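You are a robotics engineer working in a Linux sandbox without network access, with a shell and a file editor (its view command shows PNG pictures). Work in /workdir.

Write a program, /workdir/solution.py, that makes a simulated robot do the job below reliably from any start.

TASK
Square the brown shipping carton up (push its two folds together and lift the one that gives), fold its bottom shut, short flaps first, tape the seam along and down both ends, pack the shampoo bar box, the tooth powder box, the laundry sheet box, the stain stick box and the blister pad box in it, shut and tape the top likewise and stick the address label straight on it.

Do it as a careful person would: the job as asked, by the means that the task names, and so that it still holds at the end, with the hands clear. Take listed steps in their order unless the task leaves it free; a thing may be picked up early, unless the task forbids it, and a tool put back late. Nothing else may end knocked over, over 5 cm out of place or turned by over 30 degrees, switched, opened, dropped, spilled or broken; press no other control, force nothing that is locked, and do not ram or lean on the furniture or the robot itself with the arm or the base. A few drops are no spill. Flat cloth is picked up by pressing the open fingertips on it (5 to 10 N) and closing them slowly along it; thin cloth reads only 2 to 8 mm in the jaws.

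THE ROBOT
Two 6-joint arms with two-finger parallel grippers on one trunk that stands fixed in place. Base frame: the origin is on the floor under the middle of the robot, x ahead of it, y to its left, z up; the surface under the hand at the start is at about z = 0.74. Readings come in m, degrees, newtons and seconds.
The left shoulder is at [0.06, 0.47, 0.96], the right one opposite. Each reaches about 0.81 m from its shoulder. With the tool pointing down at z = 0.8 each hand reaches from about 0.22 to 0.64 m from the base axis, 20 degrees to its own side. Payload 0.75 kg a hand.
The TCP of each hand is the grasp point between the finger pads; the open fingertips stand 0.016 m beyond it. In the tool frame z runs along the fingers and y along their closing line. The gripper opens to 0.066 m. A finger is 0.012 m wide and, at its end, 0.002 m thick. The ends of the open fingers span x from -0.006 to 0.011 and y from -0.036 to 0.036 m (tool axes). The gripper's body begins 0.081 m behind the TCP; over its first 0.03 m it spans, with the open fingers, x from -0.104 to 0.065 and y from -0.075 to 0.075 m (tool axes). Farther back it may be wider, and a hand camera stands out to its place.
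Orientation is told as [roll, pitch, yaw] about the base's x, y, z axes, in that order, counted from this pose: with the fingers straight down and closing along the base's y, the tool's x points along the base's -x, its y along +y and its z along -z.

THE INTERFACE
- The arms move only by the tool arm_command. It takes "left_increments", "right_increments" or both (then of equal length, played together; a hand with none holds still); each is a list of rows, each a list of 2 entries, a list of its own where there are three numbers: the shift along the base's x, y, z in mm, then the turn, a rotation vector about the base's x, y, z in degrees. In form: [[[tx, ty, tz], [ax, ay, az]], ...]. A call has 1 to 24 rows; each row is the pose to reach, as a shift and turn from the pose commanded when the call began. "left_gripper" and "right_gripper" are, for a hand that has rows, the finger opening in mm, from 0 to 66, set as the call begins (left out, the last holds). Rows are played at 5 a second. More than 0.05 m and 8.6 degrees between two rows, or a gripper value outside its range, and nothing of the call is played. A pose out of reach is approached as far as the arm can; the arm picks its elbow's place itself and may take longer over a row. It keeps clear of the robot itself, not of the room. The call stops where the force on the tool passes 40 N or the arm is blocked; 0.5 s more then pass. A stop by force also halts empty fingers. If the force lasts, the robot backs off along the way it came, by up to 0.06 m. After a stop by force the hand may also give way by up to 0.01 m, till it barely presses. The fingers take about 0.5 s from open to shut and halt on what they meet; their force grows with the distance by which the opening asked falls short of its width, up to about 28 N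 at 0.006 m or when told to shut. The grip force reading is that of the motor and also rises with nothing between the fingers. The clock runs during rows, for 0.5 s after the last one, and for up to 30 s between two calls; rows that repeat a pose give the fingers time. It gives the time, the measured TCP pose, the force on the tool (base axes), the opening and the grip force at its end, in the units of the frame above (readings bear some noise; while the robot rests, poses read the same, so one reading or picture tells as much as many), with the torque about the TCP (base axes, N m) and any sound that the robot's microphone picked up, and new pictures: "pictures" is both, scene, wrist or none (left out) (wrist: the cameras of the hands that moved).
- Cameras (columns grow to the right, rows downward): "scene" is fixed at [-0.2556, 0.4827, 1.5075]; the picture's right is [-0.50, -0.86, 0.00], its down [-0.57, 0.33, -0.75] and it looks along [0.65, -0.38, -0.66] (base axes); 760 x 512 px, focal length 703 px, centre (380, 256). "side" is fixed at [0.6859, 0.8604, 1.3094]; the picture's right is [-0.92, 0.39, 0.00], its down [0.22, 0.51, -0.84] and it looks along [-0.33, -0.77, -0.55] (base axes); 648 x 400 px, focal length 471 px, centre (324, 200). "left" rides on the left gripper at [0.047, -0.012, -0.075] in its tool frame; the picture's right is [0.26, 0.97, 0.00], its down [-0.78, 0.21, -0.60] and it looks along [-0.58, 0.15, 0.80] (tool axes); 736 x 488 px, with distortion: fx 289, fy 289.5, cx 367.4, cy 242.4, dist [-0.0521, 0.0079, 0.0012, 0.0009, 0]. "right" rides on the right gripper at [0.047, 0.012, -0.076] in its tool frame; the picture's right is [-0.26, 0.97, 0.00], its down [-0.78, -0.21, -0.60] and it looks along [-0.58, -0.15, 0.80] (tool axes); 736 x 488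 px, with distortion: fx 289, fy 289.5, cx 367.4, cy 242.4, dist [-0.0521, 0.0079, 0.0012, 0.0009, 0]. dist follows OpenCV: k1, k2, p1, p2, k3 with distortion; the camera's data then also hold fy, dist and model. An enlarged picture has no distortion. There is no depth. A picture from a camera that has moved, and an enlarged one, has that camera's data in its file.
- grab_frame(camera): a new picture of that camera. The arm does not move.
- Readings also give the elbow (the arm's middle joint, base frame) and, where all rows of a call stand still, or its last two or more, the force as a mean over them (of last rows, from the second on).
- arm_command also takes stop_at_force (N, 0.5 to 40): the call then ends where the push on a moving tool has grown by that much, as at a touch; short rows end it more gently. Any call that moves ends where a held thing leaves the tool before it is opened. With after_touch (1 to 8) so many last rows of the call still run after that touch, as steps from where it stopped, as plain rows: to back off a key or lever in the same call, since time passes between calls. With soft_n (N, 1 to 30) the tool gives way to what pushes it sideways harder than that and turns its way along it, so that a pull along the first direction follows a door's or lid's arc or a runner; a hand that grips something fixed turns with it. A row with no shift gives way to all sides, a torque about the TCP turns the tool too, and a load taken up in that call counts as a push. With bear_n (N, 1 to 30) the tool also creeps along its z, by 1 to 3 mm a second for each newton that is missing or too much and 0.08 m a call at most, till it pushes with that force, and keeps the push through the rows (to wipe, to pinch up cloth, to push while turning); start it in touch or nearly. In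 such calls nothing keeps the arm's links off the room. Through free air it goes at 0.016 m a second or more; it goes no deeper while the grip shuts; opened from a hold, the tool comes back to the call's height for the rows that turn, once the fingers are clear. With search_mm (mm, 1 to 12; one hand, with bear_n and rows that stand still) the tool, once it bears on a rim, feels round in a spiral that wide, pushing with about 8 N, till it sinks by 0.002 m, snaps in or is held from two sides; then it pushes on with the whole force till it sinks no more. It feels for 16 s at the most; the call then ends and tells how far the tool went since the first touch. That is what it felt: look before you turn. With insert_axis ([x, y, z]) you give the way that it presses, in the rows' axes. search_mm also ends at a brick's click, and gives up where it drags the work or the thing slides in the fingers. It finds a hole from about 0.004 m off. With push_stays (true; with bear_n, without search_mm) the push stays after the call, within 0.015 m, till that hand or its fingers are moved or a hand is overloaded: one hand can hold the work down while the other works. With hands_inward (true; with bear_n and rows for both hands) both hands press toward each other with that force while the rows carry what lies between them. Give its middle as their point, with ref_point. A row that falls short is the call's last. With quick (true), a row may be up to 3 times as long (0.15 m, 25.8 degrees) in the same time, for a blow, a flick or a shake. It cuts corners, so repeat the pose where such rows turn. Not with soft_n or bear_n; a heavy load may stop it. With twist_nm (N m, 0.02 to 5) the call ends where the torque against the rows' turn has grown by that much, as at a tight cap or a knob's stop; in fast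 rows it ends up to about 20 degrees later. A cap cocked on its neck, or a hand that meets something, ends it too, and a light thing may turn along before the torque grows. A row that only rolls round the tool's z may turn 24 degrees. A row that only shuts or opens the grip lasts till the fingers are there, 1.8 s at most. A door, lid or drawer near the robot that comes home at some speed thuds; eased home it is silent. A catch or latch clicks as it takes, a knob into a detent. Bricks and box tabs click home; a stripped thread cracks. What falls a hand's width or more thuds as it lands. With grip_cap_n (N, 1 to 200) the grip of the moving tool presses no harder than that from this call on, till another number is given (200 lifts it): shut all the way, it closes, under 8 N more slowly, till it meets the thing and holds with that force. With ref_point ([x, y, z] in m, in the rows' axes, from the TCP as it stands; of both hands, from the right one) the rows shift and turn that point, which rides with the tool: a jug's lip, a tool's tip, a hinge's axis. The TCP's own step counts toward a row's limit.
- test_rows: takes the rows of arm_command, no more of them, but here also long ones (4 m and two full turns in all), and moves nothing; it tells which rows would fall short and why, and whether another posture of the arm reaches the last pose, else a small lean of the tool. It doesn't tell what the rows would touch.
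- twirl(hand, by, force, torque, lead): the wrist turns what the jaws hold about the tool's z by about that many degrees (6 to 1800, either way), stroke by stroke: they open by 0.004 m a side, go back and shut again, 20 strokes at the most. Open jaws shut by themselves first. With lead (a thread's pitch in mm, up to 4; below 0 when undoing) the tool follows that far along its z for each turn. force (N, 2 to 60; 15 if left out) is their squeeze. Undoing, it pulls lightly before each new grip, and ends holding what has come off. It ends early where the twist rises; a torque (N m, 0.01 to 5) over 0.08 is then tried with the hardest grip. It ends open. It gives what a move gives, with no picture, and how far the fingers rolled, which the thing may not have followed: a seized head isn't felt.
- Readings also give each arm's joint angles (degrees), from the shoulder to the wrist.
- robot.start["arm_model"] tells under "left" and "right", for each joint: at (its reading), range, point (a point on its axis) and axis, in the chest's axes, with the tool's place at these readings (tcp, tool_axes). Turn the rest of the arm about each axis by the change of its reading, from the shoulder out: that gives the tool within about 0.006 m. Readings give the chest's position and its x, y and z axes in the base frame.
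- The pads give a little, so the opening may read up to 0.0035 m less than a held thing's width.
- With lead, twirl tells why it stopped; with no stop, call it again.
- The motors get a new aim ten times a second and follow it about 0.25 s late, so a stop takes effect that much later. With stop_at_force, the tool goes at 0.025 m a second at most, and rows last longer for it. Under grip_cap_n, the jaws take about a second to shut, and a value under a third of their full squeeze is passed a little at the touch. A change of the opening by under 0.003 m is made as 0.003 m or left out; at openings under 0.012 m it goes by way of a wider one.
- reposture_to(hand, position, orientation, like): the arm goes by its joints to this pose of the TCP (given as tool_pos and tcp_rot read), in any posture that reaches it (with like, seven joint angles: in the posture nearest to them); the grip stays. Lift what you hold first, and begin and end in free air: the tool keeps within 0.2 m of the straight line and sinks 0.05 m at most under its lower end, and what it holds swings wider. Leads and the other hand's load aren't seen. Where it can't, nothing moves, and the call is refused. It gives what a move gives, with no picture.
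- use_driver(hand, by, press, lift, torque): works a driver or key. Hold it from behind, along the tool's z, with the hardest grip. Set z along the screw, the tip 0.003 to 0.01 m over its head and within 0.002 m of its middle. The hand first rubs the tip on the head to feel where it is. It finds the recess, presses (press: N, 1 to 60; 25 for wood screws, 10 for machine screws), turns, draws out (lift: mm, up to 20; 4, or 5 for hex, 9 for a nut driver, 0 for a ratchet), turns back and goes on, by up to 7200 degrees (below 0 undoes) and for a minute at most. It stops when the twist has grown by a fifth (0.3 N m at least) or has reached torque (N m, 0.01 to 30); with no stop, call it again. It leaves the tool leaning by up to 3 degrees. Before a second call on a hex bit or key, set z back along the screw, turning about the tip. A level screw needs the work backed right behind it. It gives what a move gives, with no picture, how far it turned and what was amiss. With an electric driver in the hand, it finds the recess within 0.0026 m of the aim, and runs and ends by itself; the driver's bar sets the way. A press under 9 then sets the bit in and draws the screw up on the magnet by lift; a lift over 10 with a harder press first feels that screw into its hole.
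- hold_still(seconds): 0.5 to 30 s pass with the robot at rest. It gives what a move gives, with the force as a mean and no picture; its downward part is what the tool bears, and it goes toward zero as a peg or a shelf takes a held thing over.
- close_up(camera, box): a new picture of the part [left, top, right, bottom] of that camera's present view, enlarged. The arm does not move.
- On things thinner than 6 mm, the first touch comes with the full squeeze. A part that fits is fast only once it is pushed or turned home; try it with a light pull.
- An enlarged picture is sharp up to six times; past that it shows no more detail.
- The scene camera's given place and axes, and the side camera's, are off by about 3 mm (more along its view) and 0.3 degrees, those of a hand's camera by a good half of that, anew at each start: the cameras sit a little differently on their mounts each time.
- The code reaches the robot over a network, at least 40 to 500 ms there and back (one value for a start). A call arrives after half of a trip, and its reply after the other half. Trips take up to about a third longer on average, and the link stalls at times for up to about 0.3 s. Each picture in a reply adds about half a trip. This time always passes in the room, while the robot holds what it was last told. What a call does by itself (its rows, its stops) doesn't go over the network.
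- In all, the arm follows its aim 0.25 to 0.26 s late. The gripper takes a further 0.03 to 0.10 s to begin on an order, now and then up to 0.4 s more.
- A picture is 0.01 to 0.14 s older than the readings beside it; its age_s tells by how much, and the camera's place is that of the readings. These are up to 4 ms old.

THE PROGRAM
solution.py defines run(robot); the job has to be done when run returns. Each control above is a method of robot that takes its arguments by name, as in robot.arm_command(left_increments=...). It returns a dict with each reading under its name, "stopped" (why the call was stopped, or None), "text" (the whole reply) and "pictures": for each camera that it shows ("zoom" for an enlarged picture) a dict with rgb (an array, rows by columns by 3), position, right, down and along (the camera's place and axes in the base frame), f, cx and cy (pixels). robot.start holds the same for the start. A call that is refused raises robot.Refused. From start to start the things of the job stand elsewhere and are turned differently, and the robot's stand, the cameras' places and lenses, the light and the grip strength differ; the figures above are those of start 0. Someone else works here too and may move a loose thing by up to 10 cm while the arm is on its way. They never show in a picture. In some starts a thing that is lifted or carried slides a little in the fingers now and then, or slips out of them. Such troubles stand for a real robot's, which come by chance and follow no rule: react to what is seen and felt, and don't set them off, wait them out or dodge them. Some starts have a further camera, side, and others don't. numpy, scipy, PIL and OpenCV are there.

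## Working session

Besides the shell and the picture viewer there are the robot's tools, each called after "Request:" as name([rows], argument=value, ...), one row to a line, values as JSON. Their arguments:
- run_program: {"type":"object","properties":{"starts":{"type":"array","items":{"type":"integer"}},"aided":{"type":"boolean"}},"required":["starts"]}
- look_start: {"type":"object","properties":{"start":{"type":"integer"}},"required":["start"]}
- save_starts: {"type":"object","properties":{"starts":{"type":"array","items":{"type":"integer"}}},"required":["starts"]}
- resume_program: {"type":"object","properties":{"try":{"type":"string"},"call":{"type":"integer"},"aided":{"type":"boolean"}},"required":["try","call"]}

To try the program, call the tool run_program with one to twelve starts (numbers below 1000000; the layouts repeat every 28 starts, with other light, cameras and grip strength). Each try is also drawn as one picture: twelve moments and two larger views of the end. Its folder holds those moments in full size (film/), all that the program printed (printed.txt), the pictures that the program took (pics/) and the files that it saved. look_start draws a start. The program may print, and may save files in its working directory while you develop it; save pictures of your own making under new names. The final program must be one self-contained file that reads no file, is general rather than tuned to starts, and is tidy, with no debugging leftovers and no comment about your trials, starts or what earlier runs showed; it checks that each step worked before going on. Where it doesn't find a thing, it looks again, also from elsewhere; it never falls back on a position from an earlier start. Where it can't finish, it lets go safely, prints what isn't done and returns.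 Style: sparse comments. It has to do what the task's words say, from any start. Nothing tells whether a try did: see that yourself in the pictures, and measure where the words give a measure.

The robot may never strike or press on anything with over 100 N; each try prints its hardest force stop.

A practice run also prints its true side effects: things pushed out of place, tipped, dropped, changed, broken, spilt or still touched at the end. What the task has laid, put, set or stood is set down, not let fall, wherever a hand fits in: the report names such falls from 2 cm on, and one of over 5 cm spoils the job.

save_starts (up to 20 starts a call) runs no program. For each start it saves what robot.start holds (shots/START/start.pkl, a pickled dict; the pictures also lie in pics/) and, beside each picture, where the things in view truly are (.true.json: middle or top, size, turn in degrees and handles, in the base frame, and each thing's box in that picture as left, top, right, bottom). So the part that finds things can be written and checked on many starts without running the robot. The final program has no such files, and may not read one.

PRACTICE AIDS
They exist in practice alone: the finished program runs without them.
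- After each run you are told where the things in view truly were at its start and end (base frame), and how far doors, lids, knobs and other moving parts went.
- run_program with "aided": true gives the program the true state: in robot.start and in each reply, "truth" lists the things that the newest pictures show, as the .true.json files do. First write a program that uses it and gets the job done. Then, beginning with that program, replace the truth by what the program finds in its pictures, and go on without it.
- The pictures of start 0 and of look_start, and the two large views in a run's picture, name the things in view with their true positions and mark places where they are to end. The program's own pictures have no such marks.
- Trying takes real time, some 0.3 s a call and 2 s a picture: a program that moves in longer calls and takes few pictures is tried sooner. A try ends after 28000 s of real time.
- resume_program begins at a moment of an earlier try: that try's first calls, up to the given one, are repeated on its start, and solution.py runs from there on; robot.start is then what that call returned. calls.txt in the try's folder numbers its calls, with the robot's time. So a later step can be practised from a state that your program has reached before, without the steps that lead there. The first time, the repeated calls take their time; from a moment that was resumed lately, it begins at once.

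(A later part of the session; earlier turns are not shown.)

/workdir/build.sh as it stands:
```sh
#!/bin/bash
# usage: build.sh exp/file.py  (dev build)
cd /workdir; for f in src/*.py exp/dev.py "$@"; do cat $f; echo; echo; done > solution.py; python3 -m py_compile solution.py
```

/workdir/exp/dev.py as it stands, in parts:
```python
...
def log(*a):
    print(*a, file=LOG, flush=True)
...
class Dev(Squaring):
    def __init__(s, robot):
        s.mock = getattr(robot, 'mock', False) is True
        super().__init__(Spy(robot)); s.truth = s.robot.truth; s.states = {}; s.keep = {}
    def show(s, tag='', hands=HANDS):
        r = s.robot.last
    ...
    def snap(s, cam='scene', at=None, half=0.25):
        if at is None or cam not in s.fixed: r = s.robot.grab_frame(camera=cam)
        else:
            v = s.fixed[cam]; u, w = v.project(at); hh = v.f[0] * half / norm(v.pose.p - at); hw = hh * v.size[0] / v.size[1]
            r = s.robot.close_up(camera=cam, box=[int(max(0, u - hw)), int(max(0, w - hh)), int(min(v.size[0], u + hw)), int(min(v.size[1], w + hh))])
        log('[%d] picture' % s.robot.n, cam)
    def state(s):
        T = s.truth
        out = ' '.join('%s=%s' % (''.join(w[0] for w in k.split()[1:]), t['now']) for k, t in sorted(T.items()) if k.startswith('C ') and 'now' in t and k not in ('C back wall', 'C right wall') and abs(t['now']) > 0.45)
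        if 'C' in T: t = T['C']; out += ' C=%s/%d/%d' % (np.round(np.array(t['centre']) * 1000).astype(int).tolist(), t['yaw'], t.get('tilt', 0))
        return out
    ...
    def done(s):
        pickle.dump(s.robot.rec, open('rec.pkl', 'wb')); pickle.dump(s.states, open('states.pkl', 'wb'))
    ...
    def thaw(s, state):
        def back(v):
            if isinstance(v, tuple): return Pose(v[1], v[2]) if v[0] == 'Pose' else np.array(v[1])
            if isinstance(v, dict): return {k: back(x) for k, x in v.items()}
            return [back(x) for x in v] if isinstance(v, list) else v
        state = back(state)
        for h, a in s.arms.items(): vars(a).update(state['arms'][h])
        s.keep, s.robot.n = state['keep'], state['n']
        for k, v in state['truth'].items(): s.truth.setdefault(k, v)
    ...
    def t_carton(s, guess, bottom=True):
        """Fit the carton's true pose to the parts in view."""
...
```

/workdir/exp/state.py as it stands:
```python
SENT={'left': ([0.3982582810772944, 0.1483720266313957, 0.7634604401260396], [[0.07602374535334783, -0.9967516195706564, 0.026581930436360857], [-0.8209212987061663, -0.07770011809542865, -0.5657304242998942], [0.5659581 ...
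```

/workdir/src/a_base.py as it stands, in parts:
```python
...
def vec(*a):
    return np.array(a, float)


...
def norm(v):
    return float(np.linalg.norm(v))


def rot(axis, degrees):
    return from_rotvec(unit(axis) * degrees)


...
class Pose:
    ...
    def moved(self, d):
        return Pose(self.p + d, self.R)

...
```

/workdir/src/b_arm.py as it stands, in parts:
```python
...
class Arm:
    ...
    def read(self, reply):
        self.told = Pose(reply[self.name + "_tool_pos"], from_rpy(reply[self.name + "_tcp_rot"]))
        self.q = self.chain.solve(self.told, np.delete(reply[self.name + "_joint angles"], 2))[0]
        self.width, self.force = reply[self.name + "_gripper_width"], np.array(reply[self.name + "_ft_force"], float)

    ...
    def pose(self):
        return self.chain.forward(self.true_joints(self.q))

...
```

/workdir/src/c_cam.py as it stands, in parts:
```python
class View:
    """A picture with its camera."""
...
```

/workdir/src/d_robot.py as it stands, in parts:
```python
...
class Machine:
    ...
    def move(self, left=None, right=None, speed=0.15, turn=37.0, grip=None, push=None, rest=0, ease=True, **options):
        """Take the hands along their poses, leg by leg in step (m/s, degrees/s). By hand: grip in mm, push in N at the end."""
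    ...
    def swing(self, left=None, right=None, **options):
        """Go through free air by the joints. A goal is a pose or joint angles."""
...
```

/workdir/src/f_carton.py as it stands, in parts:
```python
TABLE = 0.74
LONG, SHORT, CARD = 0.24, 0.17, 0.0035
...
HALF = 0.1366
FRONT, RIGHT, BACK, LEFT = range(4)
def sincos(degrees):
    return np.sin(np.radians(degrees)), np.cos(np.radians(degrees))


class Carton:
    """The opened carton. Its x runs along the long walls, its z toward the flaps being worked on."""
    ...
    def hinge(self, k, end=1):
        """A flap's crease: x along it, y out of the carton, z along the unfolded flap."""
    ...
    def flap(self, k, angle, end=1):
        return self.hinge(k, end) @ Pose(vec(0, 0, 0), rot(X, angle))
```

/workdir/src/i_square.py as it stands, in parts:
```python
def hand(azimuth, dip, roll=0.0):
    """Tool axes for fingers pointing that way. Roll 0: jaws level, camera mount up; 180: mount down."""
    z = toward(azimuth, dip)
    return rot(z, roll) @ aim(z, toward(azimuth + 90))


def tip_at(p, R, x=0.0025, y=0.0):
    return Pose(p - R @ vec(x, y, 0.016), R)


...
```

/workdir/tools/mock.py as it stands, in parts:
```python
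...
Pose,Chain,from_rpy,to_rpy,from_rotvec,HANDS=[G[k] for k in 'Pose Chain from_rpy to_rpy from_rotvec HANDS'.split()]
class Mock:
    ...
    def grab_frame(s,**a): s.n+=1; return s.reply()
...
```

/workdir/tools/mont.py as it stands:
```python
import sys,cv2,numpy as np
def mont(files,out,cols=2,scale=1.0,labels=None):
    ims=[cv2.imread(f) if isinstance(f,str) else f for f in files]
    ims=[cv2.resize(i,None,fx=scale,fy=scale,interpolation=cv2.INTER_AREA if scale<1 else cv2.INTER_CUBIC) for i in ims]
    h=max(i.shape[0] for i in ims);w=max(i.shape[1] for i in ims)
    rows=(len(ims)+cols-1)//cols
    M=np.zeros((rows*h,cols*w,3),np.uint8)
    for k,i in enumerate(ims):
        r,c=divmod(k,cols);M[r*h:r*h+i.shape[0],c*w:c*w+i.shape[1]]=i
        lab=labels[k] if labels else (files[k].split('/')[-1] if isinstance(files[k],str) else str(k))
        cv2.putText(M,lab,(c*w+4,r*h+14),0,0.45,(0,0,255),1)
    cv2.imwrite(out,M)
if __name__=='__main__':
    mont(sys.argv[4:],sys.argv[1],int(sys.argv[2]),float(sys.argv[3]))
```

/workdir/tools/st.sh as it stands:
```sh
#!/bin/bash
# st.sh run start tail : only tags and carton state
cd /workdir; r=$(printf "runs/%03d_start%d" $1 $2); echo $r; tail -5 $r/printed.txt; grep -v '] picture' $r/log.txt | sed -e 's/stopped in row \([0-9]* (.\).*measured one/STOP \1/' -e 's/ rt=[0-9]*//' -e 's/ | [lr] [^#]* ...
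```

View /workdir/view/m.png

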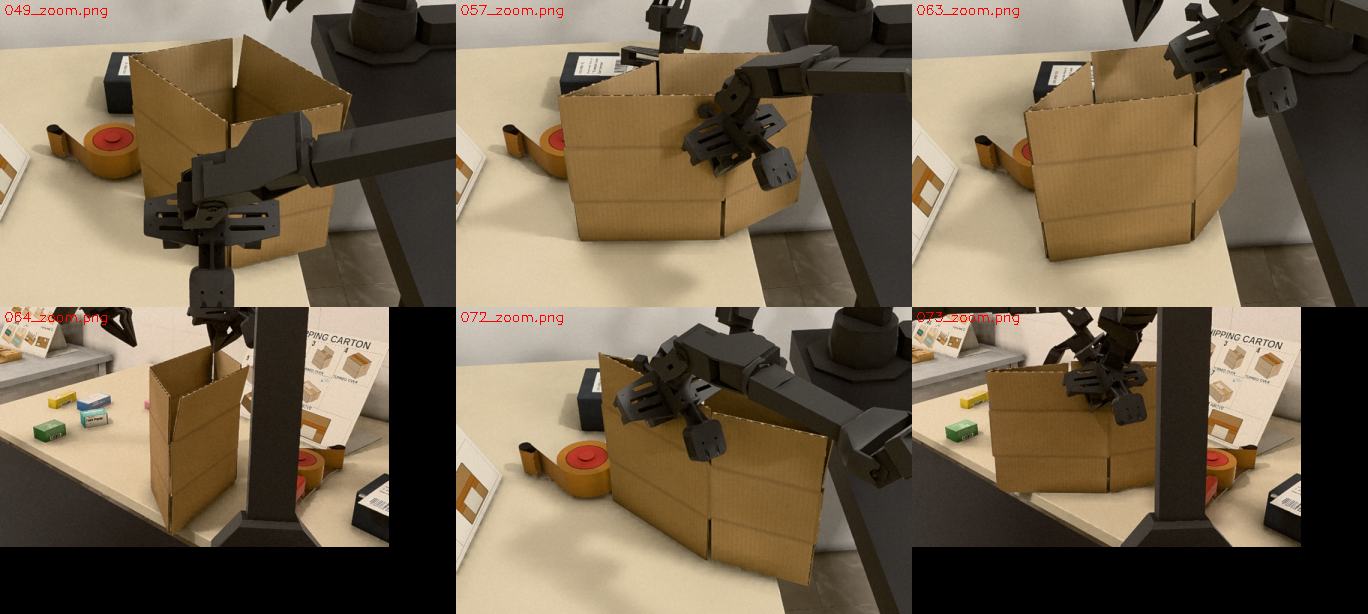

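View /workdir/start0/pics/000_scene.png

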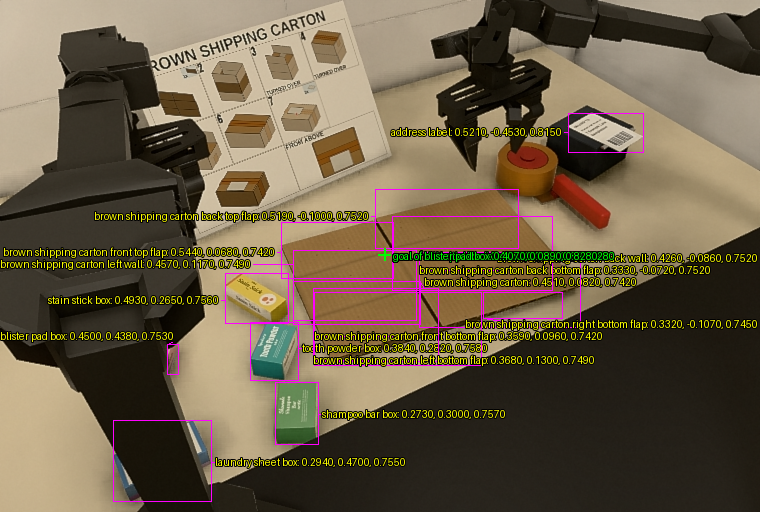

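```bash
cd /workdir; cat tools/ckpt.py; sed -n 34,42p runs/022_start9/calls.txt | cut -c1-150; cat tools/mock.py; cat exp/e10.py
```

```text
"""ckpt.py RUN START CALL [...] -> exp/state.py"""
import sys,pickle,glob
a=list(map(int,sys.argv[1:])); out={}
for r,s,c in zip(a[::3],a[1::3],a[2::3]):
    d=glob.glob('/workdir/runs/%03d_start%d*'%(r,s))[0]
    st=pickle.load(open(d+'/states.pkl','rb'))
    k=max(n for n in st if n<=c); x=st[k]; x['n']=c; out[s]=x; print(d,k)
open('/workdir/exp/state.py','w').write('STATES = %r\n'%out)
34 62.3 s arm_command
35 63.7 s arm_command
36 65.0 s arm_command
37 66.7 s arm_command
38 66.8 s grab_frame
39 67.0 s grab_frame
40 67.3 s close_up
41 70.4 s arm_command
42 71.7 s arm_command
"""Kinematic dry run of solution.py: python3 tools/mock.py START"""
import sys,pickle,json,glob,os,numpy as np
src=open('/workdir/solution.py').read()
os.makedirs('/tmp/mock',exist_ok=True); os.chdir('/tmp/mock')
G={'__name__':'sol'}; exec(compile(src,'solution.py','exec'),G)
Pose,Chain,from_rpy,to_rpy,from_rotvec,HANDS=[G[k] for k in 'Pose Chain from_rpy to_rpy from_rotvec HANDS'.split()]
class Mock:
    mock=True
    class Refused(Exception): pass
    def __init__(s,n):
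        s.start=pickle.load(open(f'/workdir/shots/{n}/start.pkl','rb'))
        th={}
        for f in glob.glob(f'/workdir/shots/{n}/pics/*.true.json'):
            for t in json.load(open(f))['things']: th[t['name']]=t
        if os.path.exists('/workdir/tools/guns.json'):
            g=json.load(open('/workdir/tools/guns.json')).get(str(n))
            if g: th['red tape gun']=g
        s.start['truth']=list(th.values())
        s.ch={h:Chain(s.start['arm_model'][h],np.array([0,0,.96])) for h in HANDS}
        s.q={h:s.ch[h].at.copy() for h in HANDS}; s.p={h:G['Arm'](h,s.start).sent for h in HANDS}
        s.w={h:0.066 for h in HANDS}; s.t=0; s.n=0
    def reply(s,pics=False):
        r=dict(s.start); r['t']=s.t; r['text']=''
        for h in HANDS:
            r[h+'_tool_pos']=s.p[h].p.tolist(); r[h+'_tcp_rot']=to_rpy(s.p[h].R).tolist(); r[h+'_joint angles']=np.insert(s.q[h],2,0).tolist(); r[h+'_gripper_width']=s.w[h]
        r['pictures']=dict(s.start['pictures'],zoom=s.start['pictures']['scene'])
        return r
    def check(s,h,p,q,m,k):
        msg=[]
        if m<1: msg.append('limit %.0f q=%s'%(m,np.round(q)))
        if np.abs(q-s.q[h]).max()>25: msg.append('jump %s->%s'%(np.round(s.q[h]),np.round(q)))
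        body=p@np.array([[x,y,z] for x,z in((-0.03,-0.081),(0.03,-0.081),(0.03,-0.13),(-0.03,-0.13)) for y in(-0.075,0.075)]+[[-0.104,y,z] for y in(-0.03,0.03) for z in(-0.081,-0.13)]+[[0.065,0,-0.081],[0.04,0,-0.2],[-0.04,0,-0.2],[0,0.04,-0.2],[0,-0.04,-0.2]])
        if body[:,2].min()<0.745: msg.append('table %.3f'%body[:,2].min())
        if ((body[:,0]<0.185)&(body[:,2]<0.845)).any(): msg.append('platform')
        if msg and (s.n,h) not in s.said: s.said.add((s.n,h)); print('call',s.n,'row',k,h,msg)
    said=set()
    def arm_command(s,**a):
        s.n+=1
        for h in HANDS:
            rows=a.get(h+'_increments')
            if rows is None: continue
            assert 1<=len(rows)<=24
            c=s.p[h]
            for k,(d,r) in enumerate(rows):
                p=Pose(c.p+np.array(d)/1000,from_rotvec(r)@c.R)
                g=s.p[h].gap(p)
                assert a.get('quick') or (g[0]<0.0501 and g[1]<8.6),(s.n,g)
                q,m=s.ch[h].solve(p,s.q[h]); s.check(h,p,q,m,k); s.q[h]=q; s.p[h]=p
            if a.get(h+'_gripper') is not None: s.w[h]=a[h+'_gripper']/1000
            n=len(rows)
        s.t+=0.2*n+0.7
        return s.reply()
    def reposture_to(s,hand,position,orientation,like=None):
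        s.n+=1; p=Pose(position,from_rpy(orientation))
        q,m=s.ch[hand].solve(p,None if like is None else np.delete(like,2)); s.q[hand]=q; s.check(hand,p,q,m,0); s.p[hand]=p; s.t+=3
        return s.reply()
    def grab_frame(s,**a): s.n+=1; return s.reply()
    def close_up(s,**a): s.n+=1; return s.reply()
    def hold_still(s,seconds): s.n+=1; s.t+=seconds; return s.reply()
for n in sys.argv[1:]:
    m=Mock(int(n)); m.said=set(); G['run'](m); print('start',n,'calls',m.n,'t %.0f'%m.t)
def t_box(d):
    """centre, x along long walls, y front to back wall, z toward the bottom flaps"""
    T=d.truth; c=lambda k: np.array(T[k]['centre'])
    f,b=c('C'),c('C back wall'); z=np.array(T['C left wall']['axis'],float); z=unit(z)
    x=unit(c('C front bottom flap')*0+np.array(T['C front bottom flap']['axis'],float)) if 'C front bottom flap' in T else unit(T['C back bottom flap']['axis'])
    y=np.cross(z,x)
    if y@(b-f)<0: x,y=-x,-y
    return Pose((f+b)/2,aim(z,y))
def seen(d):
    d.robot.grab_frame(camera='scene'); d.robot.grab_frame(camera='side')
    d.robot.arm_command(left_increments=[[[0,0,0],[0,0,0]]],pictures='both') if False else None
def fold_test(d,box):
    yaw=heading(box.R[:,0]); e=box.R[:,0]; y=box.R[:,1]; base=Pose(box.p,rot(Z,yaw))
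    def short(phi,r=0.05,out=0.0):
        sin,cos=sincos(phi); dip=np.interp(phi,[0,90,135],[58,68,76])
        return [tip_at(base@vec(s*(0.12-r*sin+(CARD+out)*cos),0,HALF_SHORT+r*cos+(CARD+out)*sin),hand(yaw+90+90*s,dip,180),np.interp(phi,[0,40,90],[0.0075,0.0075,-0.0025])) for s in(-1,1)]
    up=[a.goal.moved(0.06*Z+s*0.03*e) for a,s in((d.left,-1),(d.right,1))]
    d.move(*up,grip={'left':40,'right':40})
    d.swing(*short(0,out=0.04),turn=45)
    last=0
    for top in(95,115,135):
        d.move(*zip(*[short(p) for p in np.linspace(last,top,9)]),speed=0.07,tag='short %d'%top)
        last=top-70
        d.move(*zip(*[short(p) for p in np.linspace(top,last,6)[1:]]),speed=0.09,tag='back')
    d.snap('scene',box.p,0.25)
    d.move(*[p.moved(0.09*Z) for p in short(last)],grip={'left':0,'right':0})
    def long(phi,r=0.068,out=0.0,dz=0):
        sin,cos=sincos(phi); side={-1:1,1:-1}
        return [tip_at(base@vec(s*0.05,side[s]*(0.085-r*sin+(CARD+out+0.002)*cos),dz+HALF_LONG+r*cos+(CARD+out)*sin),hand(yaw+90+90*s,55,180),-0.0025) for s in(-1,1)]
    d.move(*long(0,out=0.02,dz=0.05)); d.move(*long(0,out=0.02))
    d.move(*zip(*[long(p) for p in np.linspace(0,92,9)]),speed=0.07,tag='long'); d.snap('scene',box.p,0.25)
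    d.move(*zip(*[long(p) for p in np.linspace(92,10,9)]),speed=0.09,tag='back'); d.snap('scene',box.p,0.25); d.snap('side',box.p,0.25)
ROLLER=vec(0.1415,-0.0505,0)
def gun_at(p,s,pitch):
    t=toward(s); R=np.column_stack([-Z,-t,np.cross(Z,t)]); R=rot(np.cross(Z,t),90-pitch)@R
    return Pose(p-R@ROLLER,R)
def taping(d,F,pitches):
    L,Rt=d.left,d.right
    hold=tip_at(F@vec(-0.08,0,0.008),hand(-70,70))
    d.swing(hold.moved(0.1*Z),Pose([0.4,-0.3,1.0],TOOL0)); d.robot.grab_frame(camera='right')
    t=d.truth['red tape gun'] if not d.mock else dict(centre=[0.45,-0.27],yaw=5); G=Pose([*t['centre'][:2],0.769],rot(Z,t['yaw'])).moved(d.err[0])
    grasp=lambda al: Pose([-0.075,-0.019,-0.003],aim(vec(np.cos(np.radians(al)),0,-np.sin(np.radians(al))),Y))
    P=G@grasp(48); g=grasp(32)
    d.reposture(Rt,P.moved(0.13*Z))
    d.move(hold.moved(0.01*Z),P.moved(0.03*Z)); d.settle(Rt,tries=1)
    d.move(hold.moved(-0.004*Z),P,speed=0.05)
    d.move(grip={'right':0},rest=3)
    Rt.load=[(-3.4*Z,g.inv()@vec(0.02,0,0))]
    d.move(right=P.moved(0.2*Z),speed=0.1,tag='lift')
    o=F@vec(0.26,0.075,0); s=140; t=toward(s)
    T=lambda u,h,pitch: gun_at(o+u*t+(0.013+0.012+h)*Z,s,pitch)@g
    def look(): d.snap('scene',o+0.06*t+0.05*Z,0.13); d.snap('side',o+0.06*t+0.05*Z,0.13)
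    p=pitches[0]
    d.swing(right=T(0,0.1,p)); d.move(right=T(0,0.02,p)); d.snap('right')
    d.move(right=T(0,-0.022,p),speed=0.03,rest=3,tag='press'); look()
    d.move(right=T(0.05,-0.022,p),speed=0.04,tag='roll'); look()
    p=pitches[1]
    d.move(right=T(0.09,-0.016,p),speed=0.04,tag='roll'); look()
    d.move(right=T(0.10,0.02,p),speed=0.04,tag='raise'); look(); d.snap('right')
    d.move(right=T(0.11,0.07,p),speed=0.04,tag='raise'); look()
def run(robot):
    d=Dev(robot); n=layout(robot); log(time.strftime('%H:%M:%S'),n)
    try:
        F=d.cached(n)
        if n in(23,2,26): return taping(d,F,{23:(18,45),2:(40,70),26:(28,18)}[n])
        d.square(F,{22:128,5:140,9:134,21:146,12:137}[n])
        d.move(right=d.right.goal.moved(0.06*F.R[:,0]),rest=2,tag='squared'); seen(d)
        if d.mock: tube=Pose(F@vec(0.08,0,0.0885),np.column_stack([F.R[:,0],Z,-F.R[:,1]]))
        else:
            if not 60<d.theta<120: return
            tube=t_box(d).moved(d.err[0])
        box=d.stand(tube,vec(0.40,0.02,0)); seen(d)
        if not d.mock: box=t_box(d).moved(d.err[0]); log('box',box.p,box.R.ravel())
        fold_test(d,box)
    finally: d.done()
```

```bash
cd /workdir; python tools/ckpt.py 22 9 37; cat > exp/e12.py <<'EOF'
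def pushers(c,ks,phi,r,s=0.0,out=0.0,dip=56,up=0):
    poses=[]
    for k,az in zip(ks,(-62,66)):
        f=c.flap(k,phi)
        poses.append(tip_at(f@vec(-s,CARD+out+0.003*sincos(phi)[1],r)+up*Z,hand(az,dip,180),0.0025))
    return poses
def sides(c,ks): return sorted(ks,key=lambda k:-c.hinge(k).p[1])
def spread(d,c,th,inset=0.016,up=0):
    k=Carton(c.pose@Pose(vec(0,0,0),rot(Z,-(th-c.corner)*0.35)),th); sin,cos=sincos(th)
    v=LONG/2*X-SHORT/2*vec(cos,sin,0); v*=1-inset/norm(v)
    ps=sorted([k.pose@(s*v+(HALF-0.02+up)*Z) for s in(1,-1)],key=lambda p:-p[1])
    return [tip_at(p,hand(az,dip,180)) for p,az,dip in zip(ps,(-60,50),(78,78))]
def run(robot):
    d=Dev(robot); d.err=(vec(-0.0036,-0.0026,0),0)
    try:
        if not d.mock: d.thaw(STATES[9])
        for a in d.arms.values(): a.point=vec(0.0025,0,0.016)
        c=d.t_carton(Carton(Pose([0.408,-0.046,TABLE+HALF],rot(Z,124)),70))
        d.swing(*spread(d,c,c.corner,0.04,0.05),grip={'left':0,'right':0})
        d.move(*spread(d,c,c.corner,0.04))
        for th in(80,90,100): d.move(*spread(d,c,th),speed=0.04,tag='spread %d'%th)
        d.move(*spread(d,c,90,0.04),speed=0.04,tag='let go')
        d.move(*spread(d,c,90,0.04,0.05))
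        c=d.t_carton(c)
        ks=sides(c,(LEFT,RIGHT)); s=0.01; r=0.06
        log('x of flap',c.flap(RIGHT,0).R[:,0]@c.pose.R[:,1])
        d.move(*pushers(c,ks,0,r,s,0.02,up=0.06)); d.move(*pushers(c,ks,0,r,s,0.02))
        last=0
        for top in(15,45,90,115,135):
            d.move(*zip(*[pushers(c,ks,p,r,s,dip=np.interp(p,[0,90,135],[56,62,70])) for p in np.linspace(last,top,5)]),speed=0.05,tag='short %d'%top)
            last=top
        d.snap('scene',c.pose.p,0.25)
        d.move(*zip(*[pushers(c,ks,p,r,s,dip=np.interp(p,[0,90,135],[56,62,70])) for p in np.linspace(135,50,5)]),speed=0.06,tag='back')
        d.move(*[a.goal.moved(0.08*Z) for a in d.arms.values()])
        c=d.t_carton(c); d.snap('scene',c.pose.p,0.25); d.snap('side',c.pose.p,0.25)
    finally: d.done()
EOF
./build.sh exp/state.py exp/e12.py; python tools/mock.py 9; grep 'x of' /tmp/mock/log.txt
```

```text
/workdir/runs/022_start9 37
call 1 row 18 right ['limit -0 q=[ 45.  13.  71.   1.  82. 175.]']
call 2 row 0 right ['limit 0 q=[ 45.  13.  75.   1.  78. 175.]']
call 3 row 0 right ['limit 1 q=[ 44.  12.  82.   1.  72. 174.]']
call 12 row 0 left ['limit 1 q=[ 58.  16.  88.   3.  44. 174.]']
call 13 row 0 left ['limit -0 q=[ 59.  23.  85.   2.  44. 175.]']
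call 14 row 0 left ['limit -0 q=[ 58.  26.  85.   2.  46. 175.]']
call 16 row 0 left ['limit -0 q=[ 58.  24.  85.   2.  46. 175.]']
call 17 row 0 left ['limit 1 q=[ 57.  13.  86.   3.  48. 174.]']
start 9 calls 19 t 28
x of flap -0.9396926207840289
```

```bash
cd /workdir; sed -i 's/hand(az,dip,180),0.0025))/hand(az,dip,155),0.0025))/; s/tip_at(p,hand(az,dip,180)) for p/tip_at(p,hand(az,dip,155)) for p/' exp/e12.py; ./build.sh exp/state.py exp/e12.py; python tools/mock.py 9; cut -c1-250 /tmp/mock/log.txt | head -5
```

```text
start 9 calls 20 t 31
[2]  t=7.4 rt=0  | l [413 37 1067] d=[-1.7 -1.8 8.6] r=[-1.0 -0.5 -0.3] F=[1 0 0] w=0.0 q=[50 38 32 2 97 -165] | r [394 -134 1074] d=[-1.2 -2.1 15.2] r=[1.6 -1.3 -0.4] F=[0 1 0] w=0.0 q=[45 13 71 1 82 150] # lw=2.0 C=[447 91 742]/-94/0
[3]  t=8.7 rt=0  | l [412 38 1030] d=[-2.3 -0.4 21.6] r=[-1.9 -1.4 -0.2] F=[1 0 0] w=0.0 q=[50 32 49 2 84 -165] | r [396 -131 1011] d=[1.0 0.1 2.8] r=[0.5 -0.2 -0.1] F=[0 1 0] w=0.0 q=[45 15 80 1 72 150] # lw=2.0 C=[447 91 742]/-94/0
[4] spread 80 t=10.6 rt=0  | l [420 77 1028] d=[-0.4 1.0 19.7] r=[-1.8 -1.4 0.1] F=[1 0 0] w=0.0 q=[46 26 60 3 80 -169] | r [389 -169 1022] d=[-0.0 -0.8 13.2] r=[1.4 -1.3 -0.2] F=[0 1 0] w=0.0 q=[42 8 88 2 70 146] # lw=2.0 C=[447 91 742]/-94/0
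[5] spread 90 t=11.9 rt=0  | l [423 89 1027] d=[-0.4 1.0 19.1] r=[-1.8 -1.4 0.1] F=[1 0 0] w=0.0 q=[45 24 63 3 79 -170] | r [386 -181 1021] d=[0.0 -0.7 12.6] r=[1.3 -1.3 -0.2] F=[0 1 0] w=0.0 q=[41 6 91 2 69 145] # lw=2.0 C=[447 91 742]/-94/0
[6] spread 100 t=13.2 rt=0  | l [425 100 1027] d=[-0.3 0.9 18.6] r=[-1.7 -1.4 0.1] F=[1 0 0] w=0.0 q=[44 23 65 4 78 -171] | r [385 -193 1020] d=[0.0 -0.7 12.0] r=[1.3 -1.3 -0.2] F=[0 1 0] w=0.0 q=[39 4 93 3 69 144] # lw=2.0 C=[447 91 742]/-94/0
```

Request:
resume_program(try="022_start9", call=37, aided=true)

```text
start 9: the program ran to its end; ended at 101 s after 20 calls; force stops 0; side effects: none; picture: runs/023_start9/film.png
truly, at the start (base frame, m): brown shipping carton middle [0.447, 0.091, 0.742], turned -94.0 degrees; shampoo bar box middle [0.374, 0.376, 0.757], turned -178.0 degrees; brown shipping carton inside top [0.402, 0.095, 0.828], turned -94.0 degrees; tooth powder box middle [0.51, 0.356, 0.758], turned -23.0 degrees; laundry sheet box middle [0.598, 0.466, 0.755], turned 5.0 degrees; stain stick box middle [0.545, 0.561, 0.756], turned -170.0 degrees; blister pad box middle [0.732, 0.308, 0.753], turned -6.0 degrees; address label middle [0.538, -0.456, 0.815], turned -97.0 degrees; brown shipping carton back bottom flap middle [0.34, -0.071, 0.752], turned to 0.0 degrees (shut 90.0, open 0.0); brown shipping carton right bottom flap middle [0.341, -0.106, 0.745], turned to -0.0 degrees (shut 90.0, open 0.0); brown shipping carton front bottom flap middle [0.353, 0.098, 0.742], turned to 0.0 degrees (shut 90.0, open 0.0); brown shipping carton back wall middle [0.434, -0.078, 0.752], turned to 178.0 degrees (shut 90.0, open 0.0); brown shipping carton left bottom flap middle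 [0.36, 0.133, 0.749], turned to 0.0 degrees (shut 90.0, open 0.0); brown shipping carton left wall middle [0.449, 0.126, 0.749], turned to 2.0 degrees (shut 90.0, open 0.0); brown shipping carton back top flap middle [0.527, -0.085, 0.752], turned to 0.0 degrees (shut 90.0, open 0.0); brown shipping carton front top flap middle [0.54, 0.084, 0.742], turned to 0.0 degrees (shut 90.0, open 0.0)
truly, at the end (base frame, m): brown shipping carton middle [0.433, 0.133, 0.876], turned 150.0 degrees; shampoo bar box middle [0.374, 0.376, 0.757], turned -178.0 degrees; brown shipping carton inside top [0.389, 0.058, 0.921], turned 150.0 degrees; tooth powder box middle [0.51, 0.356, 0.758], turned -23.0 degrees; laundry sheet box middle [0.598, 0.466, 0.755], turned 5.0 degrees; stain stick box middle [0.545, 0.561, 0.756], turned -170.0 degrees; blister pad box middle [0.732, 0.308, 0.753], turned -6.0 degrees; address label middle [0.538, -0.456, 0.815], turned -97.0 degrees; brown shipping carton back bottom flap middle [0.314, -0.024, 0.964], turned to -31.8 degrees (shut 90.0, open 0.0); brown shipping carton right bottom flap middle [0.297, 0.108, 0.955], turned to 42.8 degrees (shut 90.0, open 0.0); brown shipping carton left bottom flap middle [0.483, 0.003, 0.966], turned to 1.4 degrees (shut 90.0, open 0.0); brown shipping carton front bottom flap middle [0.432, 0.133, 0.97], turned to 0.1 degrees (shut 90.0, open 0.0); brown shipping carton back wall middle [0.326, -0.004, 0.876], turned to 97.8 degrees (shut 90.0, open 0.0); brown shipping carton left wall middle [0.484, 0.002, 0.876], turned to 82.2 degrees (shut 90.0, open 0.0); brown shipping carton right wall middle [0.274, 0.126, 0.876], turned to 82.2 degrees (shut 90.0, open 0.0); brown shipping carton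 back top flap middle [0.326, -0.004, 0.783], turned to -0.2 degrees (shut 90.0, open 0.0)
truly, parts that move: brown shipping carton back bottom flap turns from 90 (shut) to 0 (open) degrees: 0 at the start, -65.3 to 0.2 on the way, -31.8 at the end; brown shipping carton right bottom flap turns from 90 (shut) to 0 (open) degrees: -0 at the start, -2.8 to 85 on the way, 42.8 at the end; brown shipping carton front bottom flap turns from 90 (shut) to 0 (open) degrees: 0 at the start, 0 to 1.2 on the way, 0.1 at the end; brown shipping carton back wall turns from 90 (shut) to 0 (open) degrees: 178 at the start, 45 to 178 on the way, 97.8 at the end; brown shipping carton left bottom flap turns from 90 (shut) to 0 (open) degrees: 0 at the start, -4.2 to 3.7 on the way, 1.4 at the end; brown shipping carton left wall turns from 90 (shut) to 0 (open) degrees: 2 at the start, 2 to 135 on the way, 82.2 at the end; brown shipping carton back top flap turns from 90 (shut) to 0 (open) degrees: 0 at the start, -6.3 to 1.1 on the way, -0.2 at the end; brown shipping carton front top flap turns from 90 (shut) to 0 (open) degrees: 0 at the start, 0 to 0.9 on the way, 0.9 at the end
```

```bash
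cd /workdir; tools/st.sh 23 9 32 200; ls runs/023_start9/pics runs/023_start9/film; python tools/mont.py view/m.png 3 0.6 runs/023_start9/pics/*zoom*.png
```

```text
runs/023_start9
carton [408.0, -46.0, 876.6] yaw 124.0 z [0. 0. 1.] th 69.9 parts 0 res 0.0 bbf=-10.2 fbf=1.0 ltf=-0.9 lw=69.9 rtf=1.1 C=[492, -25, 876]/124/90
[39] t=76.4 # bbf=-10.2 fbf=1.0 ftf=0.9 ltf=-0.9 lw=69.9 rtf=1.1 C=[492 -25 876]/124/90
[40] t=77.7 # bbf=-10.2 fbf=1.0 ftf=0.9 ltf=-0.9 lw=69.9 rtf=1.1 C=[492 -25 876]/124/90
[41] spread 80 t=79.5 # bbf=-10.2 btf=0.6 fbf=0.9 ftf=0.9 lbf=-3.4 ltf=-0.9 lw=76.7 rbf=-0.7 rtf=1.1 C=[490 -13 877]/121/90
[42] spread 90 t=80.9 # bbf=-10.2 btf=1.1 fbf=0.5 ftf=0.9 lbf=-4.2 ltf=-0.9 lw=85.3 rbf=-1.9 rtf=1.1 C=[486 -6 876]/118/90
[43] spread 100 t=82.2 # bbf=-10.7 btf=1.1 ftf=0.9 lbf=-1.5 ltf=-0.9 lw=88.6 rbf=-2.8 rtf=1.1 C=[488 1 877]/117/90
[44] let go t=84.0 # bbf=-10.7 btf=1.1 ftf=0.9 ltf=-0.9 lw=73.3 rbf=-1.4 rtf=1.1 C=[494 5 876]/121/90
[45] t=85.3 # bbf=-10.7 btf=1.1 ftf=0.9 ltf=-0.9 lw=73.3 rbf=-1.4 rtf=1.1 C=[494 5 876]/121/90
carton [404.4, -48.6, 876.6] yaw 124.0 z [0. 0. 1.] th 73.3 parts 0 res 0.0 bbf=-10.7 btf=1.1 ftf=0.9 ltf=-0.9 lw=73.3 rbf=-1.4 rtf=1.1 C=[494, 5, 876]/121/90
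x of flap -0.9578224948433991
[46] t=86.9 # bbf=-10.7 btf=1.1 ftf=0.9 ltf=-0.9 lw=73.3 rbf=-1.4 rtf=1.1 C=[494 5 876]/121/90
[47] t=88.2 # bbf=-10.7 ftf=0.9 ltf=-0.9 lw=74.4 rbf=13.9 rtf=1.1 C=[490 13 883]/119/91
[48] short 15 t=89.9 # bbf=-10.7 ftf=0.9 ltf=-0.9 lw=74.5 rbf=31.1 rtf=1.1 C=[493 9 879]/119/90
[49] short 45 t=91.3 # bbf=-14.8 btf=-1.0 ftf=0.9 lbf=3.7 ltf=-0.9 lw=74.8 rbf=48.8 rtf=1.1 C=[494 29 876]/126/90
[50] short 90 t=93.2 # bbf=-28.1 btf=-2.8 ftf=0.9 lbf=1.5 ltf=-0.9 lw=75.5 rbf=65.2 rtf=1.1 C=[480 73 877]/136/90
[51] short 115 t=94.7 # bbf=-53.0 btf=-6.3 ftf=0.9 lbf=1.4 ltf=-0.9 lw=80.1 rbf=75.2 rtf=1.1 C=[453 122 877]/147/90
[52] short 135 t=95.9 # bbf=-65.3 btf=-3.9 ftf=0.9 lbf=1.4 ltf=-0.9 lw=87.2 rbf=85.0 rtf=1.1 C=[419 145 878]/152/91
[54] back t=98.7 # bbf=-31.8 ftf=0.9 lbf=1.4 ltf=-0.9 lw=82.2 rbf=42.8 rtf=1.1 C=[433 133 876]/150/90
[55] t=100.1 # bbf=-31.8 ftf=0.9 lbf=1.4 ltf=-0.9 lw=82.2 rbf=42.8 rtf=1.1 C=[433 133 876]/150/90
carton [400.8, -51.2, 876.6] yaw 124.0 z [0. 0. 1.] th 82.2 parts 0 res 0.0 bbf=-31.8 ftf=0.9 lbf=1.4 ltf=-0.9 lw=82.2 rbf=42.8 rtf=1.1 C=[433, 133, 876]/150/90
runs/023_start9/film:
00_0s.png
01_12s.png
02_18s.png
03_30s.png
04_45s.png
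05_51s.png
06_65s.png
07_72s.png
08_84s.png
09_96s.png
10_96s.png
11_101s.png

runs/023_start9/pics:
069_scene.json
069_scene.png
072_scene.json
072_scene.png
073_side.json
073_side.png[ WARN:0@0.009] global loadsave.cpp:275 findDecoder imread_('runs/023_start9/pics/*zoom*.png'): can't open/read file: check file path/integrity
Traceback (most recent call last):
  File "/workdir/tools/mont.py", line 14, in <module>
    mont(sys.argv[4:],sys.argv[1],int(sys.argv[2]),float(sys.argv[3]))
    ~~~~^^^^^^^^^^^^^^^^^^^^^^^^^^^^^^^^^^^^^^^^^^^^^^^^^^^^^^^^^^^^^^
  File "/workdir/tools/mont.py", line 4, in mont
    ims=[cv2.resize(i,None,fx=scale,fy=scale,interpolation=cv2.INTER_AREA if scale<1 else cv2.INTER_CUBIC) for i in ims]
         ~~~~~~~~~~^^^^^^^^^^^^^^^^^^^^^^^^^^^^^^^^^^^^^^^^^^^^^^^^^^^^^^^^^^^^^^^^^^^^^^^^^^^^^^^^^^^^^^^
cv2.error: OpenCV(4.12.0) /io/opencv/modules/imgproc/src/resize.cpp:4208: error: (-215:Assertion failed) !ssize.empty() in function 'resize'
```

View /workdir/view/m.png

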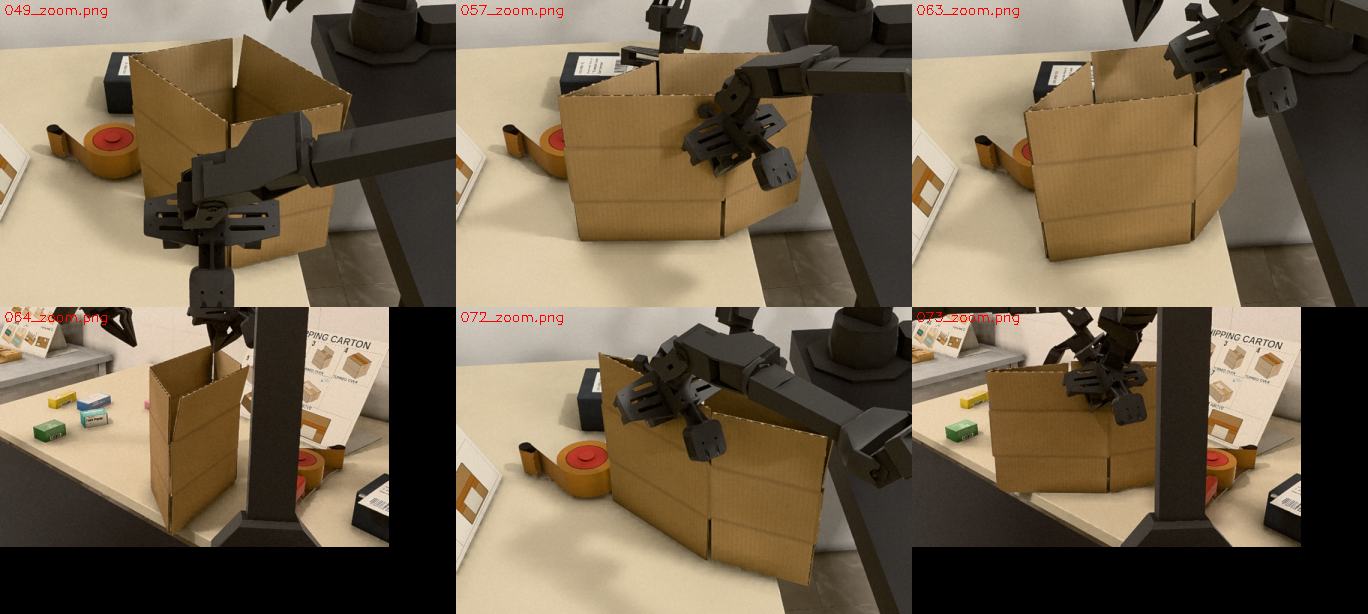

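```bash
cd /workdir; python - <<'EOF'
s=open('exp/dev.py').read()
s=s.replace("""s.truth = s.robot.truth; s.states = {}; s.keep = {}
""","""s.truth = s.robot.truth; s.states = {}; s.keep = {}; s.err = (vec(0, 0, 0), 0)
        s.base = 0
        if len(s.fixed) < 2:
            for cam in ('scene', 'side'): s.fixed[cam] = View(s.robot.grab_frame(camera=cam)['pictures'][cam])
""")
s=s.replace("s.keep, s.robot.n = state['keep'], state['n']","s.keep, s.robot.n = state['keep'], state['n'] + s.robot.n")
open('exp/dev.py','w').write(s)
EOF
cat > exp/e12.py <<'EOF'
def pushers(c,ks,phi,r,s=0.0,out=0.0,dip=56,up=0):
    poses=[]
    for k,az in zip(ks,(-62,66)):
        f=c.flap(k,phi)
        poses.append(tip_at(f@vec(-s,CARD+out+0.003*sincos(phi)[1],r)+up*Z,hand(az,dip,155),0.0025))
    return poses
def sides(c,ks): return sorted(ks,key=lambda k:-c.hinge(k).p[1])
def run(robot):
    d=Dev(robot); d.err=(vec(-0.0036,-0.0026,0),0)
    try:
        if not d.mock: d.thaw(STATES[9])
        for a in d.arms.values(): a.point=vec(0.0025,0,0.016)
        c=d.t_carton(Carton(Pose([0.408,-0.046,TABLE+HALF],rot(Z,124)),70))
        ks=sides(c,(LEFT,RIGHT)); s=0.035; r=0.065
        def at(th): return Carton(c.pose@Pose(vec(0,0,0),rot(Z,-(th-c.corner)*0.35)),th)
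        d.swing(*pushers(c,ks,0,r,s,0.03,up=0.06),grip={'left':0,'right':0}); d.move(*pushers(c,ks,0,r,s,0.02))
        d.move(*pushers(c,ks,0,r,s),speed=0.03,tag='touch')
        d.move(*pushers(at(90),ks,0,r,s),speed=0.03,tag='square')
        last=0
        for top in(10,25,45,70,90,115,135):
            d.move(*zip(*[pushers(at(90),ks,p,r,s,dip=np.interp(p,[0,90,135],[56,62,70])) for p in np.linspace(last,top,5)]),speed=0.05,tag='short %d'%top)
            last=top
        d.snap('scene',c.pose.p,0.25)
        d.move(*zip(*[pushers(at(90),ks,p,r,s,dip=np.interp(p,[0,90,135],[56,62,70])) for p in np.linspace(135,50,5)]),speed=0.06,tag='back')
        d.move(*[a.goal.moved(0.08*Z) for a in d.arms.values()])
        c=d.t_carton(c); d.snap('scene',c.pose.p,0.25); d.snap('side',c.pose.p,0.25)
    finally: d.done()
EOF
./build.sh exp/state.py exp/e12.py; python tools/mock.py 9
cat > tools/zm.sh <<'EOF'
#!/bin/bash
# zm.sh run start [cols] [scale] [glob]
cd /workdir; rm -f view/m.png; r=$(printf "runs/%03d_start%d" $1 $2); python tools/mont.py view/m.png ${3:-3} ${4:-0.6} $r/pics/${5:-*zoom}.png
EOF
chmod +x tools/zm.sh
```

```text
start 9 calls 17 t 26
```

Request:
resume_program(try="022_start9", call=37, aided=true)

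```text
start 9: the program ran to its end; ended at 97 s after 23 calls; force stops 0; side effects: wj carton front bottom is still touched; wj carton back bottom is still touched; wj carton right bottom is still touched; picture: runs/024_start9/film.png
truly, at the start (base frame, m): brown shipping carton middle [0.447, 0.091, 0.742], turned -94.0 degrees; shampoo bar box middle [0.374, 0.376, 0.757], turned -178.0 degrees; brown shipping carton inside top [0.402, 0.095, 0.828], turned -94.0 degrees; tooth powder box middle [0.51, 0.356, 0.758], turned -23.0 degrees; laundry sheet box middle [0.598, 0.466, 0.755], turned 5.0 degrees; stain stick box middle [0.545, 0.561, 0.756], turned -170.0 degrees; blister pad box middle [0.732, 0.308, 0.753], turned -6.0 degrees; address label middle [0.538, -0.456, 0.815], turned -97.0 degrees; brown shipping carton back bottom flap middle [0.34, -0.071, 0.752], turned to 0.0 degrees (shut 90.0, open 0.0); brown shipping carton right bottom flap middle [0.341, -0.106, 0.745], turned to -0.0 degrees (shut 90.0, open 0.0); brown shipping carton front bottom flap middle [0.353, 0.098, 0.742], turned to 0.0 degrees (shut 90.0, open 0.0); brown shipping carton back wall middle [0.434, -0.078, 0.752], turned to 178.0 degrees (shut 90.0, open 0.0); brown shipping carton left bottom flap middle [0.36, 0.133, 0.749], turned to 0.0 degrees (shut 90.0, open 0.0); brown shipping carton left wall middle [0.449, 0.126, 0.749], turned to 2.0 degrees (shut 90.0, open 0.0); brown shipping carton back top flap middle [0.527, -0.085, 0.752], turned to 0.0 degrees (shut 90.0, open 0.0); brown shipping carton front top flap middle [0.54, 0.084, 0.742], turned to 0.0 degrees (shut 90.0, open 0.0)
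truly, at the end (base frame, m): brown shipping carton middle [0.464, 0.007, 0.984], turned 180.0 degrees; shampoo bar box middle [0.374, 0.376, 0.757], turned -178.0 degrees; brown shipping carton inside top [0.466, -0.083, 1.022], turned 180.0 degrees; tooth powder box middle [0.51, 0.356, 0.758], turned -23.0 degrees; laundry sheet box middle [0.598, 0.466, 0.755], turned 5.0 degrees; stain stick box middle [0.545, 0.561, 0.756], turned -170.0 degrees; blister pad box middle [0.732, 0.308, 0.753], turned -6.0 degrees; address label middle [0.538, -0.456, 0.815], turned -97.0 degrees; brown shipping carton left bottom flap middle [0.516, -0.047, 1.068], turned to 1.3 degrees (shut 90.0, open 0.0); brown shipping carton right bottom flap middle [0.275, -0.045, 1.078], turned to 1.5 degrees (shut 90.0, open 0.0); brown shipping carton front bottom flap middle [0.468, 0.001, 1.077], turned to -1.3 degrees (shut 90.0, open 0.0); brown shipping carton right wall middle [0.271, -0.037, 0.988], turned to 31.5 degrees (shut 90.0, open 0.0); brown shipping carton left wall middle [0.513, -0.041, 0.978], turned to 31.5 degrees (shut 90.0, open 0.0); brown shipping carton back bottom flap middle [0.322, -0.114, 1.068], turned to -30.8 degrees (shut 90.0, open 0.0); brown shipping carton back wall middle [0.319, -0.085, 0.983], turned to 148.5 degrees (shut 90.0, open 0.0); brown shipping carton right top flap middle [0.268, -0.031, 0.898], turned to 1.1 degrees (shut 90.0, open 0.0)
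truly, parts that move: brown shipping carton back bottom flap turns from 90 (shut) to 0 (open) degrees: 0 at the start, -75.4 to 0 on the way, -30.8 at the end; brown shipping carton right bottom flap turns from 90 (shut) to 0 (open) degrees: -0 at the start, -0 to 2.9 on the way, 1.5 at the end; brown shipping carton front bottom flap turns from 90 (shut) to 0 (open) degrees: 0 at the start, -1.6 to 1 on the way, -1.3 at the end; brown shipping carton back wall turns from 90 (shut) to 0 (open) degrees: 178 at the start, 110.1 to 178 on the way, 148.5 at the end; brown shipping carton left bottom flap turns from 90 (shut) to 0 (open) degrees: 0 at the start, 0 to 4.1 on the way, 1.3 at the end; brown shipping carton left wall turns from 90 (shut) to 0 (open) degrees: 2 at the start, 2 to 69.9 on the way, 31.5 at the end; brown shipping carton back top flap turns from 90 (shut) to 0 (open) degrees: 0 at the start, -10 to 0 on the way, -10 at the end; brown shipping carton front top flap turns from 90 (shut) to 0 (open) degrees: 0 at the start, 0 to 1.9 on the way, 1.9 at the end
```

```bash
cd /workdir; tools/st.sh 24 9 32 200; tools/zm.sh 24 9
```

```text
runs/024_start9
carton [407.8, -45.9, 876.2] yaw 123.6 z [ 0. -0. 1.] th 69.9 parts 10 res 0.7 bbf=-10.2 fbf=1.0 lw=69.9 rtf=1.1 C=[492, -25, 876]/124/90
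[43] t=77.7 # bbf=-10.2 fbf=1.0 ltf=-0.9 lw=69.9 rtf=1.1 C=[492 -25 876]/124/90
[44] t=78.9 # bbf=-10.2 fbf=1.0 ltf=-0.9 lw=69.9 rtf=1.1 C=[492 -25 876]/124/90
[45] touch t=80.6 # bbf=-10.2 fbf=1.0 ltf=-0.9 lw=69.9 rtf=1.1 C=[492 -19 876]/127/90
[46] square t=82.0 # bbf=-10.2 fbf=1.0 ltf=-0.9 lw=69.9 rbf=0.8 rtf=1.1 C=[490 -15 876]/130/90
[47] short 10 t=83.1 # bbf=-10.2 fbf=1.0 lbf=2.0 ltf=-0.9 lw=67.7 rbf=2.2 rtf=1.1 C=[464 -11 876]/145/90
[48] short 25 t=84.4 # bbf=-10.2 lbf=4.1 ltf=-0.9 lw=55.8 rbf=2.9 rtf=1.1 C=[447 -20 876]/158/90
[49] short 45 t=85.9 # bbf=-10.2 fbf=-1.6 lbf=3.8 ltf=-0.9 lw=37.8 rbf=2.0 rtf=1.1 C=[460 -18 876]/170/90
[50] short 70 t=87.3 # bbf=-10.5 fbf=-1.3 lbf=2.4 ltf=-0.9 lw=27.4 rbf=2.3 rtf=1.1 C=[471 -13 876]/180/90
[51] short 90 t=88.8 # bbf=-16.1 fbf=-1.3 lbf=1.4 ltf=-0.9 lw=20.5 rbf=2.2 rtf=1.1 C=[476 -13 876]/-179/91
[52] short 115 t=90.3 # bbf=-59.5 btf=-10.0 fbf=-1.3 lbf=1.4 ltf=-0.9 lw=3.5 rbf=1.8 rtf=1.1 C=[478 -6 876]/-174/92
[53] short 135 t=91.5 # bbf=-75.0 btf=-10.0 fbf=-1.3 ftf=1.9 lbf=1.4 ltf=-0.9 lw=3.1 rbf=2.1 rtf=1.1 C=[478 -4 876]/-173/92
[55] back t=94.2 # bbf=-32.4 btf=-10.0 fbf=-1.3 ftf=1.9 lbf=1.3 ltf=-0.9 lw=30.9 rbf=1.5 rtf=1.1 C=[462 9 902]/-179/95
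[56] t=95.8 # bbf=-30.8 btf=-10.0 fbf=-1.3 ftf=1.9 lbf=1.3 ltf=-0.9 lw=31.4 rbf=1.5 rtf=1.1 C=[464 7 983]/180/94
carton [391.8, -39.4, 982.8] yaw 179.9 z [ 0.04 -0.07 1. ] th 31.5 parts 10 res 0.6 bbf=-30.8 btf=-10.0 fbf=-1.3 ftf=1.9 lbf=1.3 ltf=-0.9 lw=31.5 rbf=1.5 rtf=1.1 C=[464, 7, 983]/180/94
```

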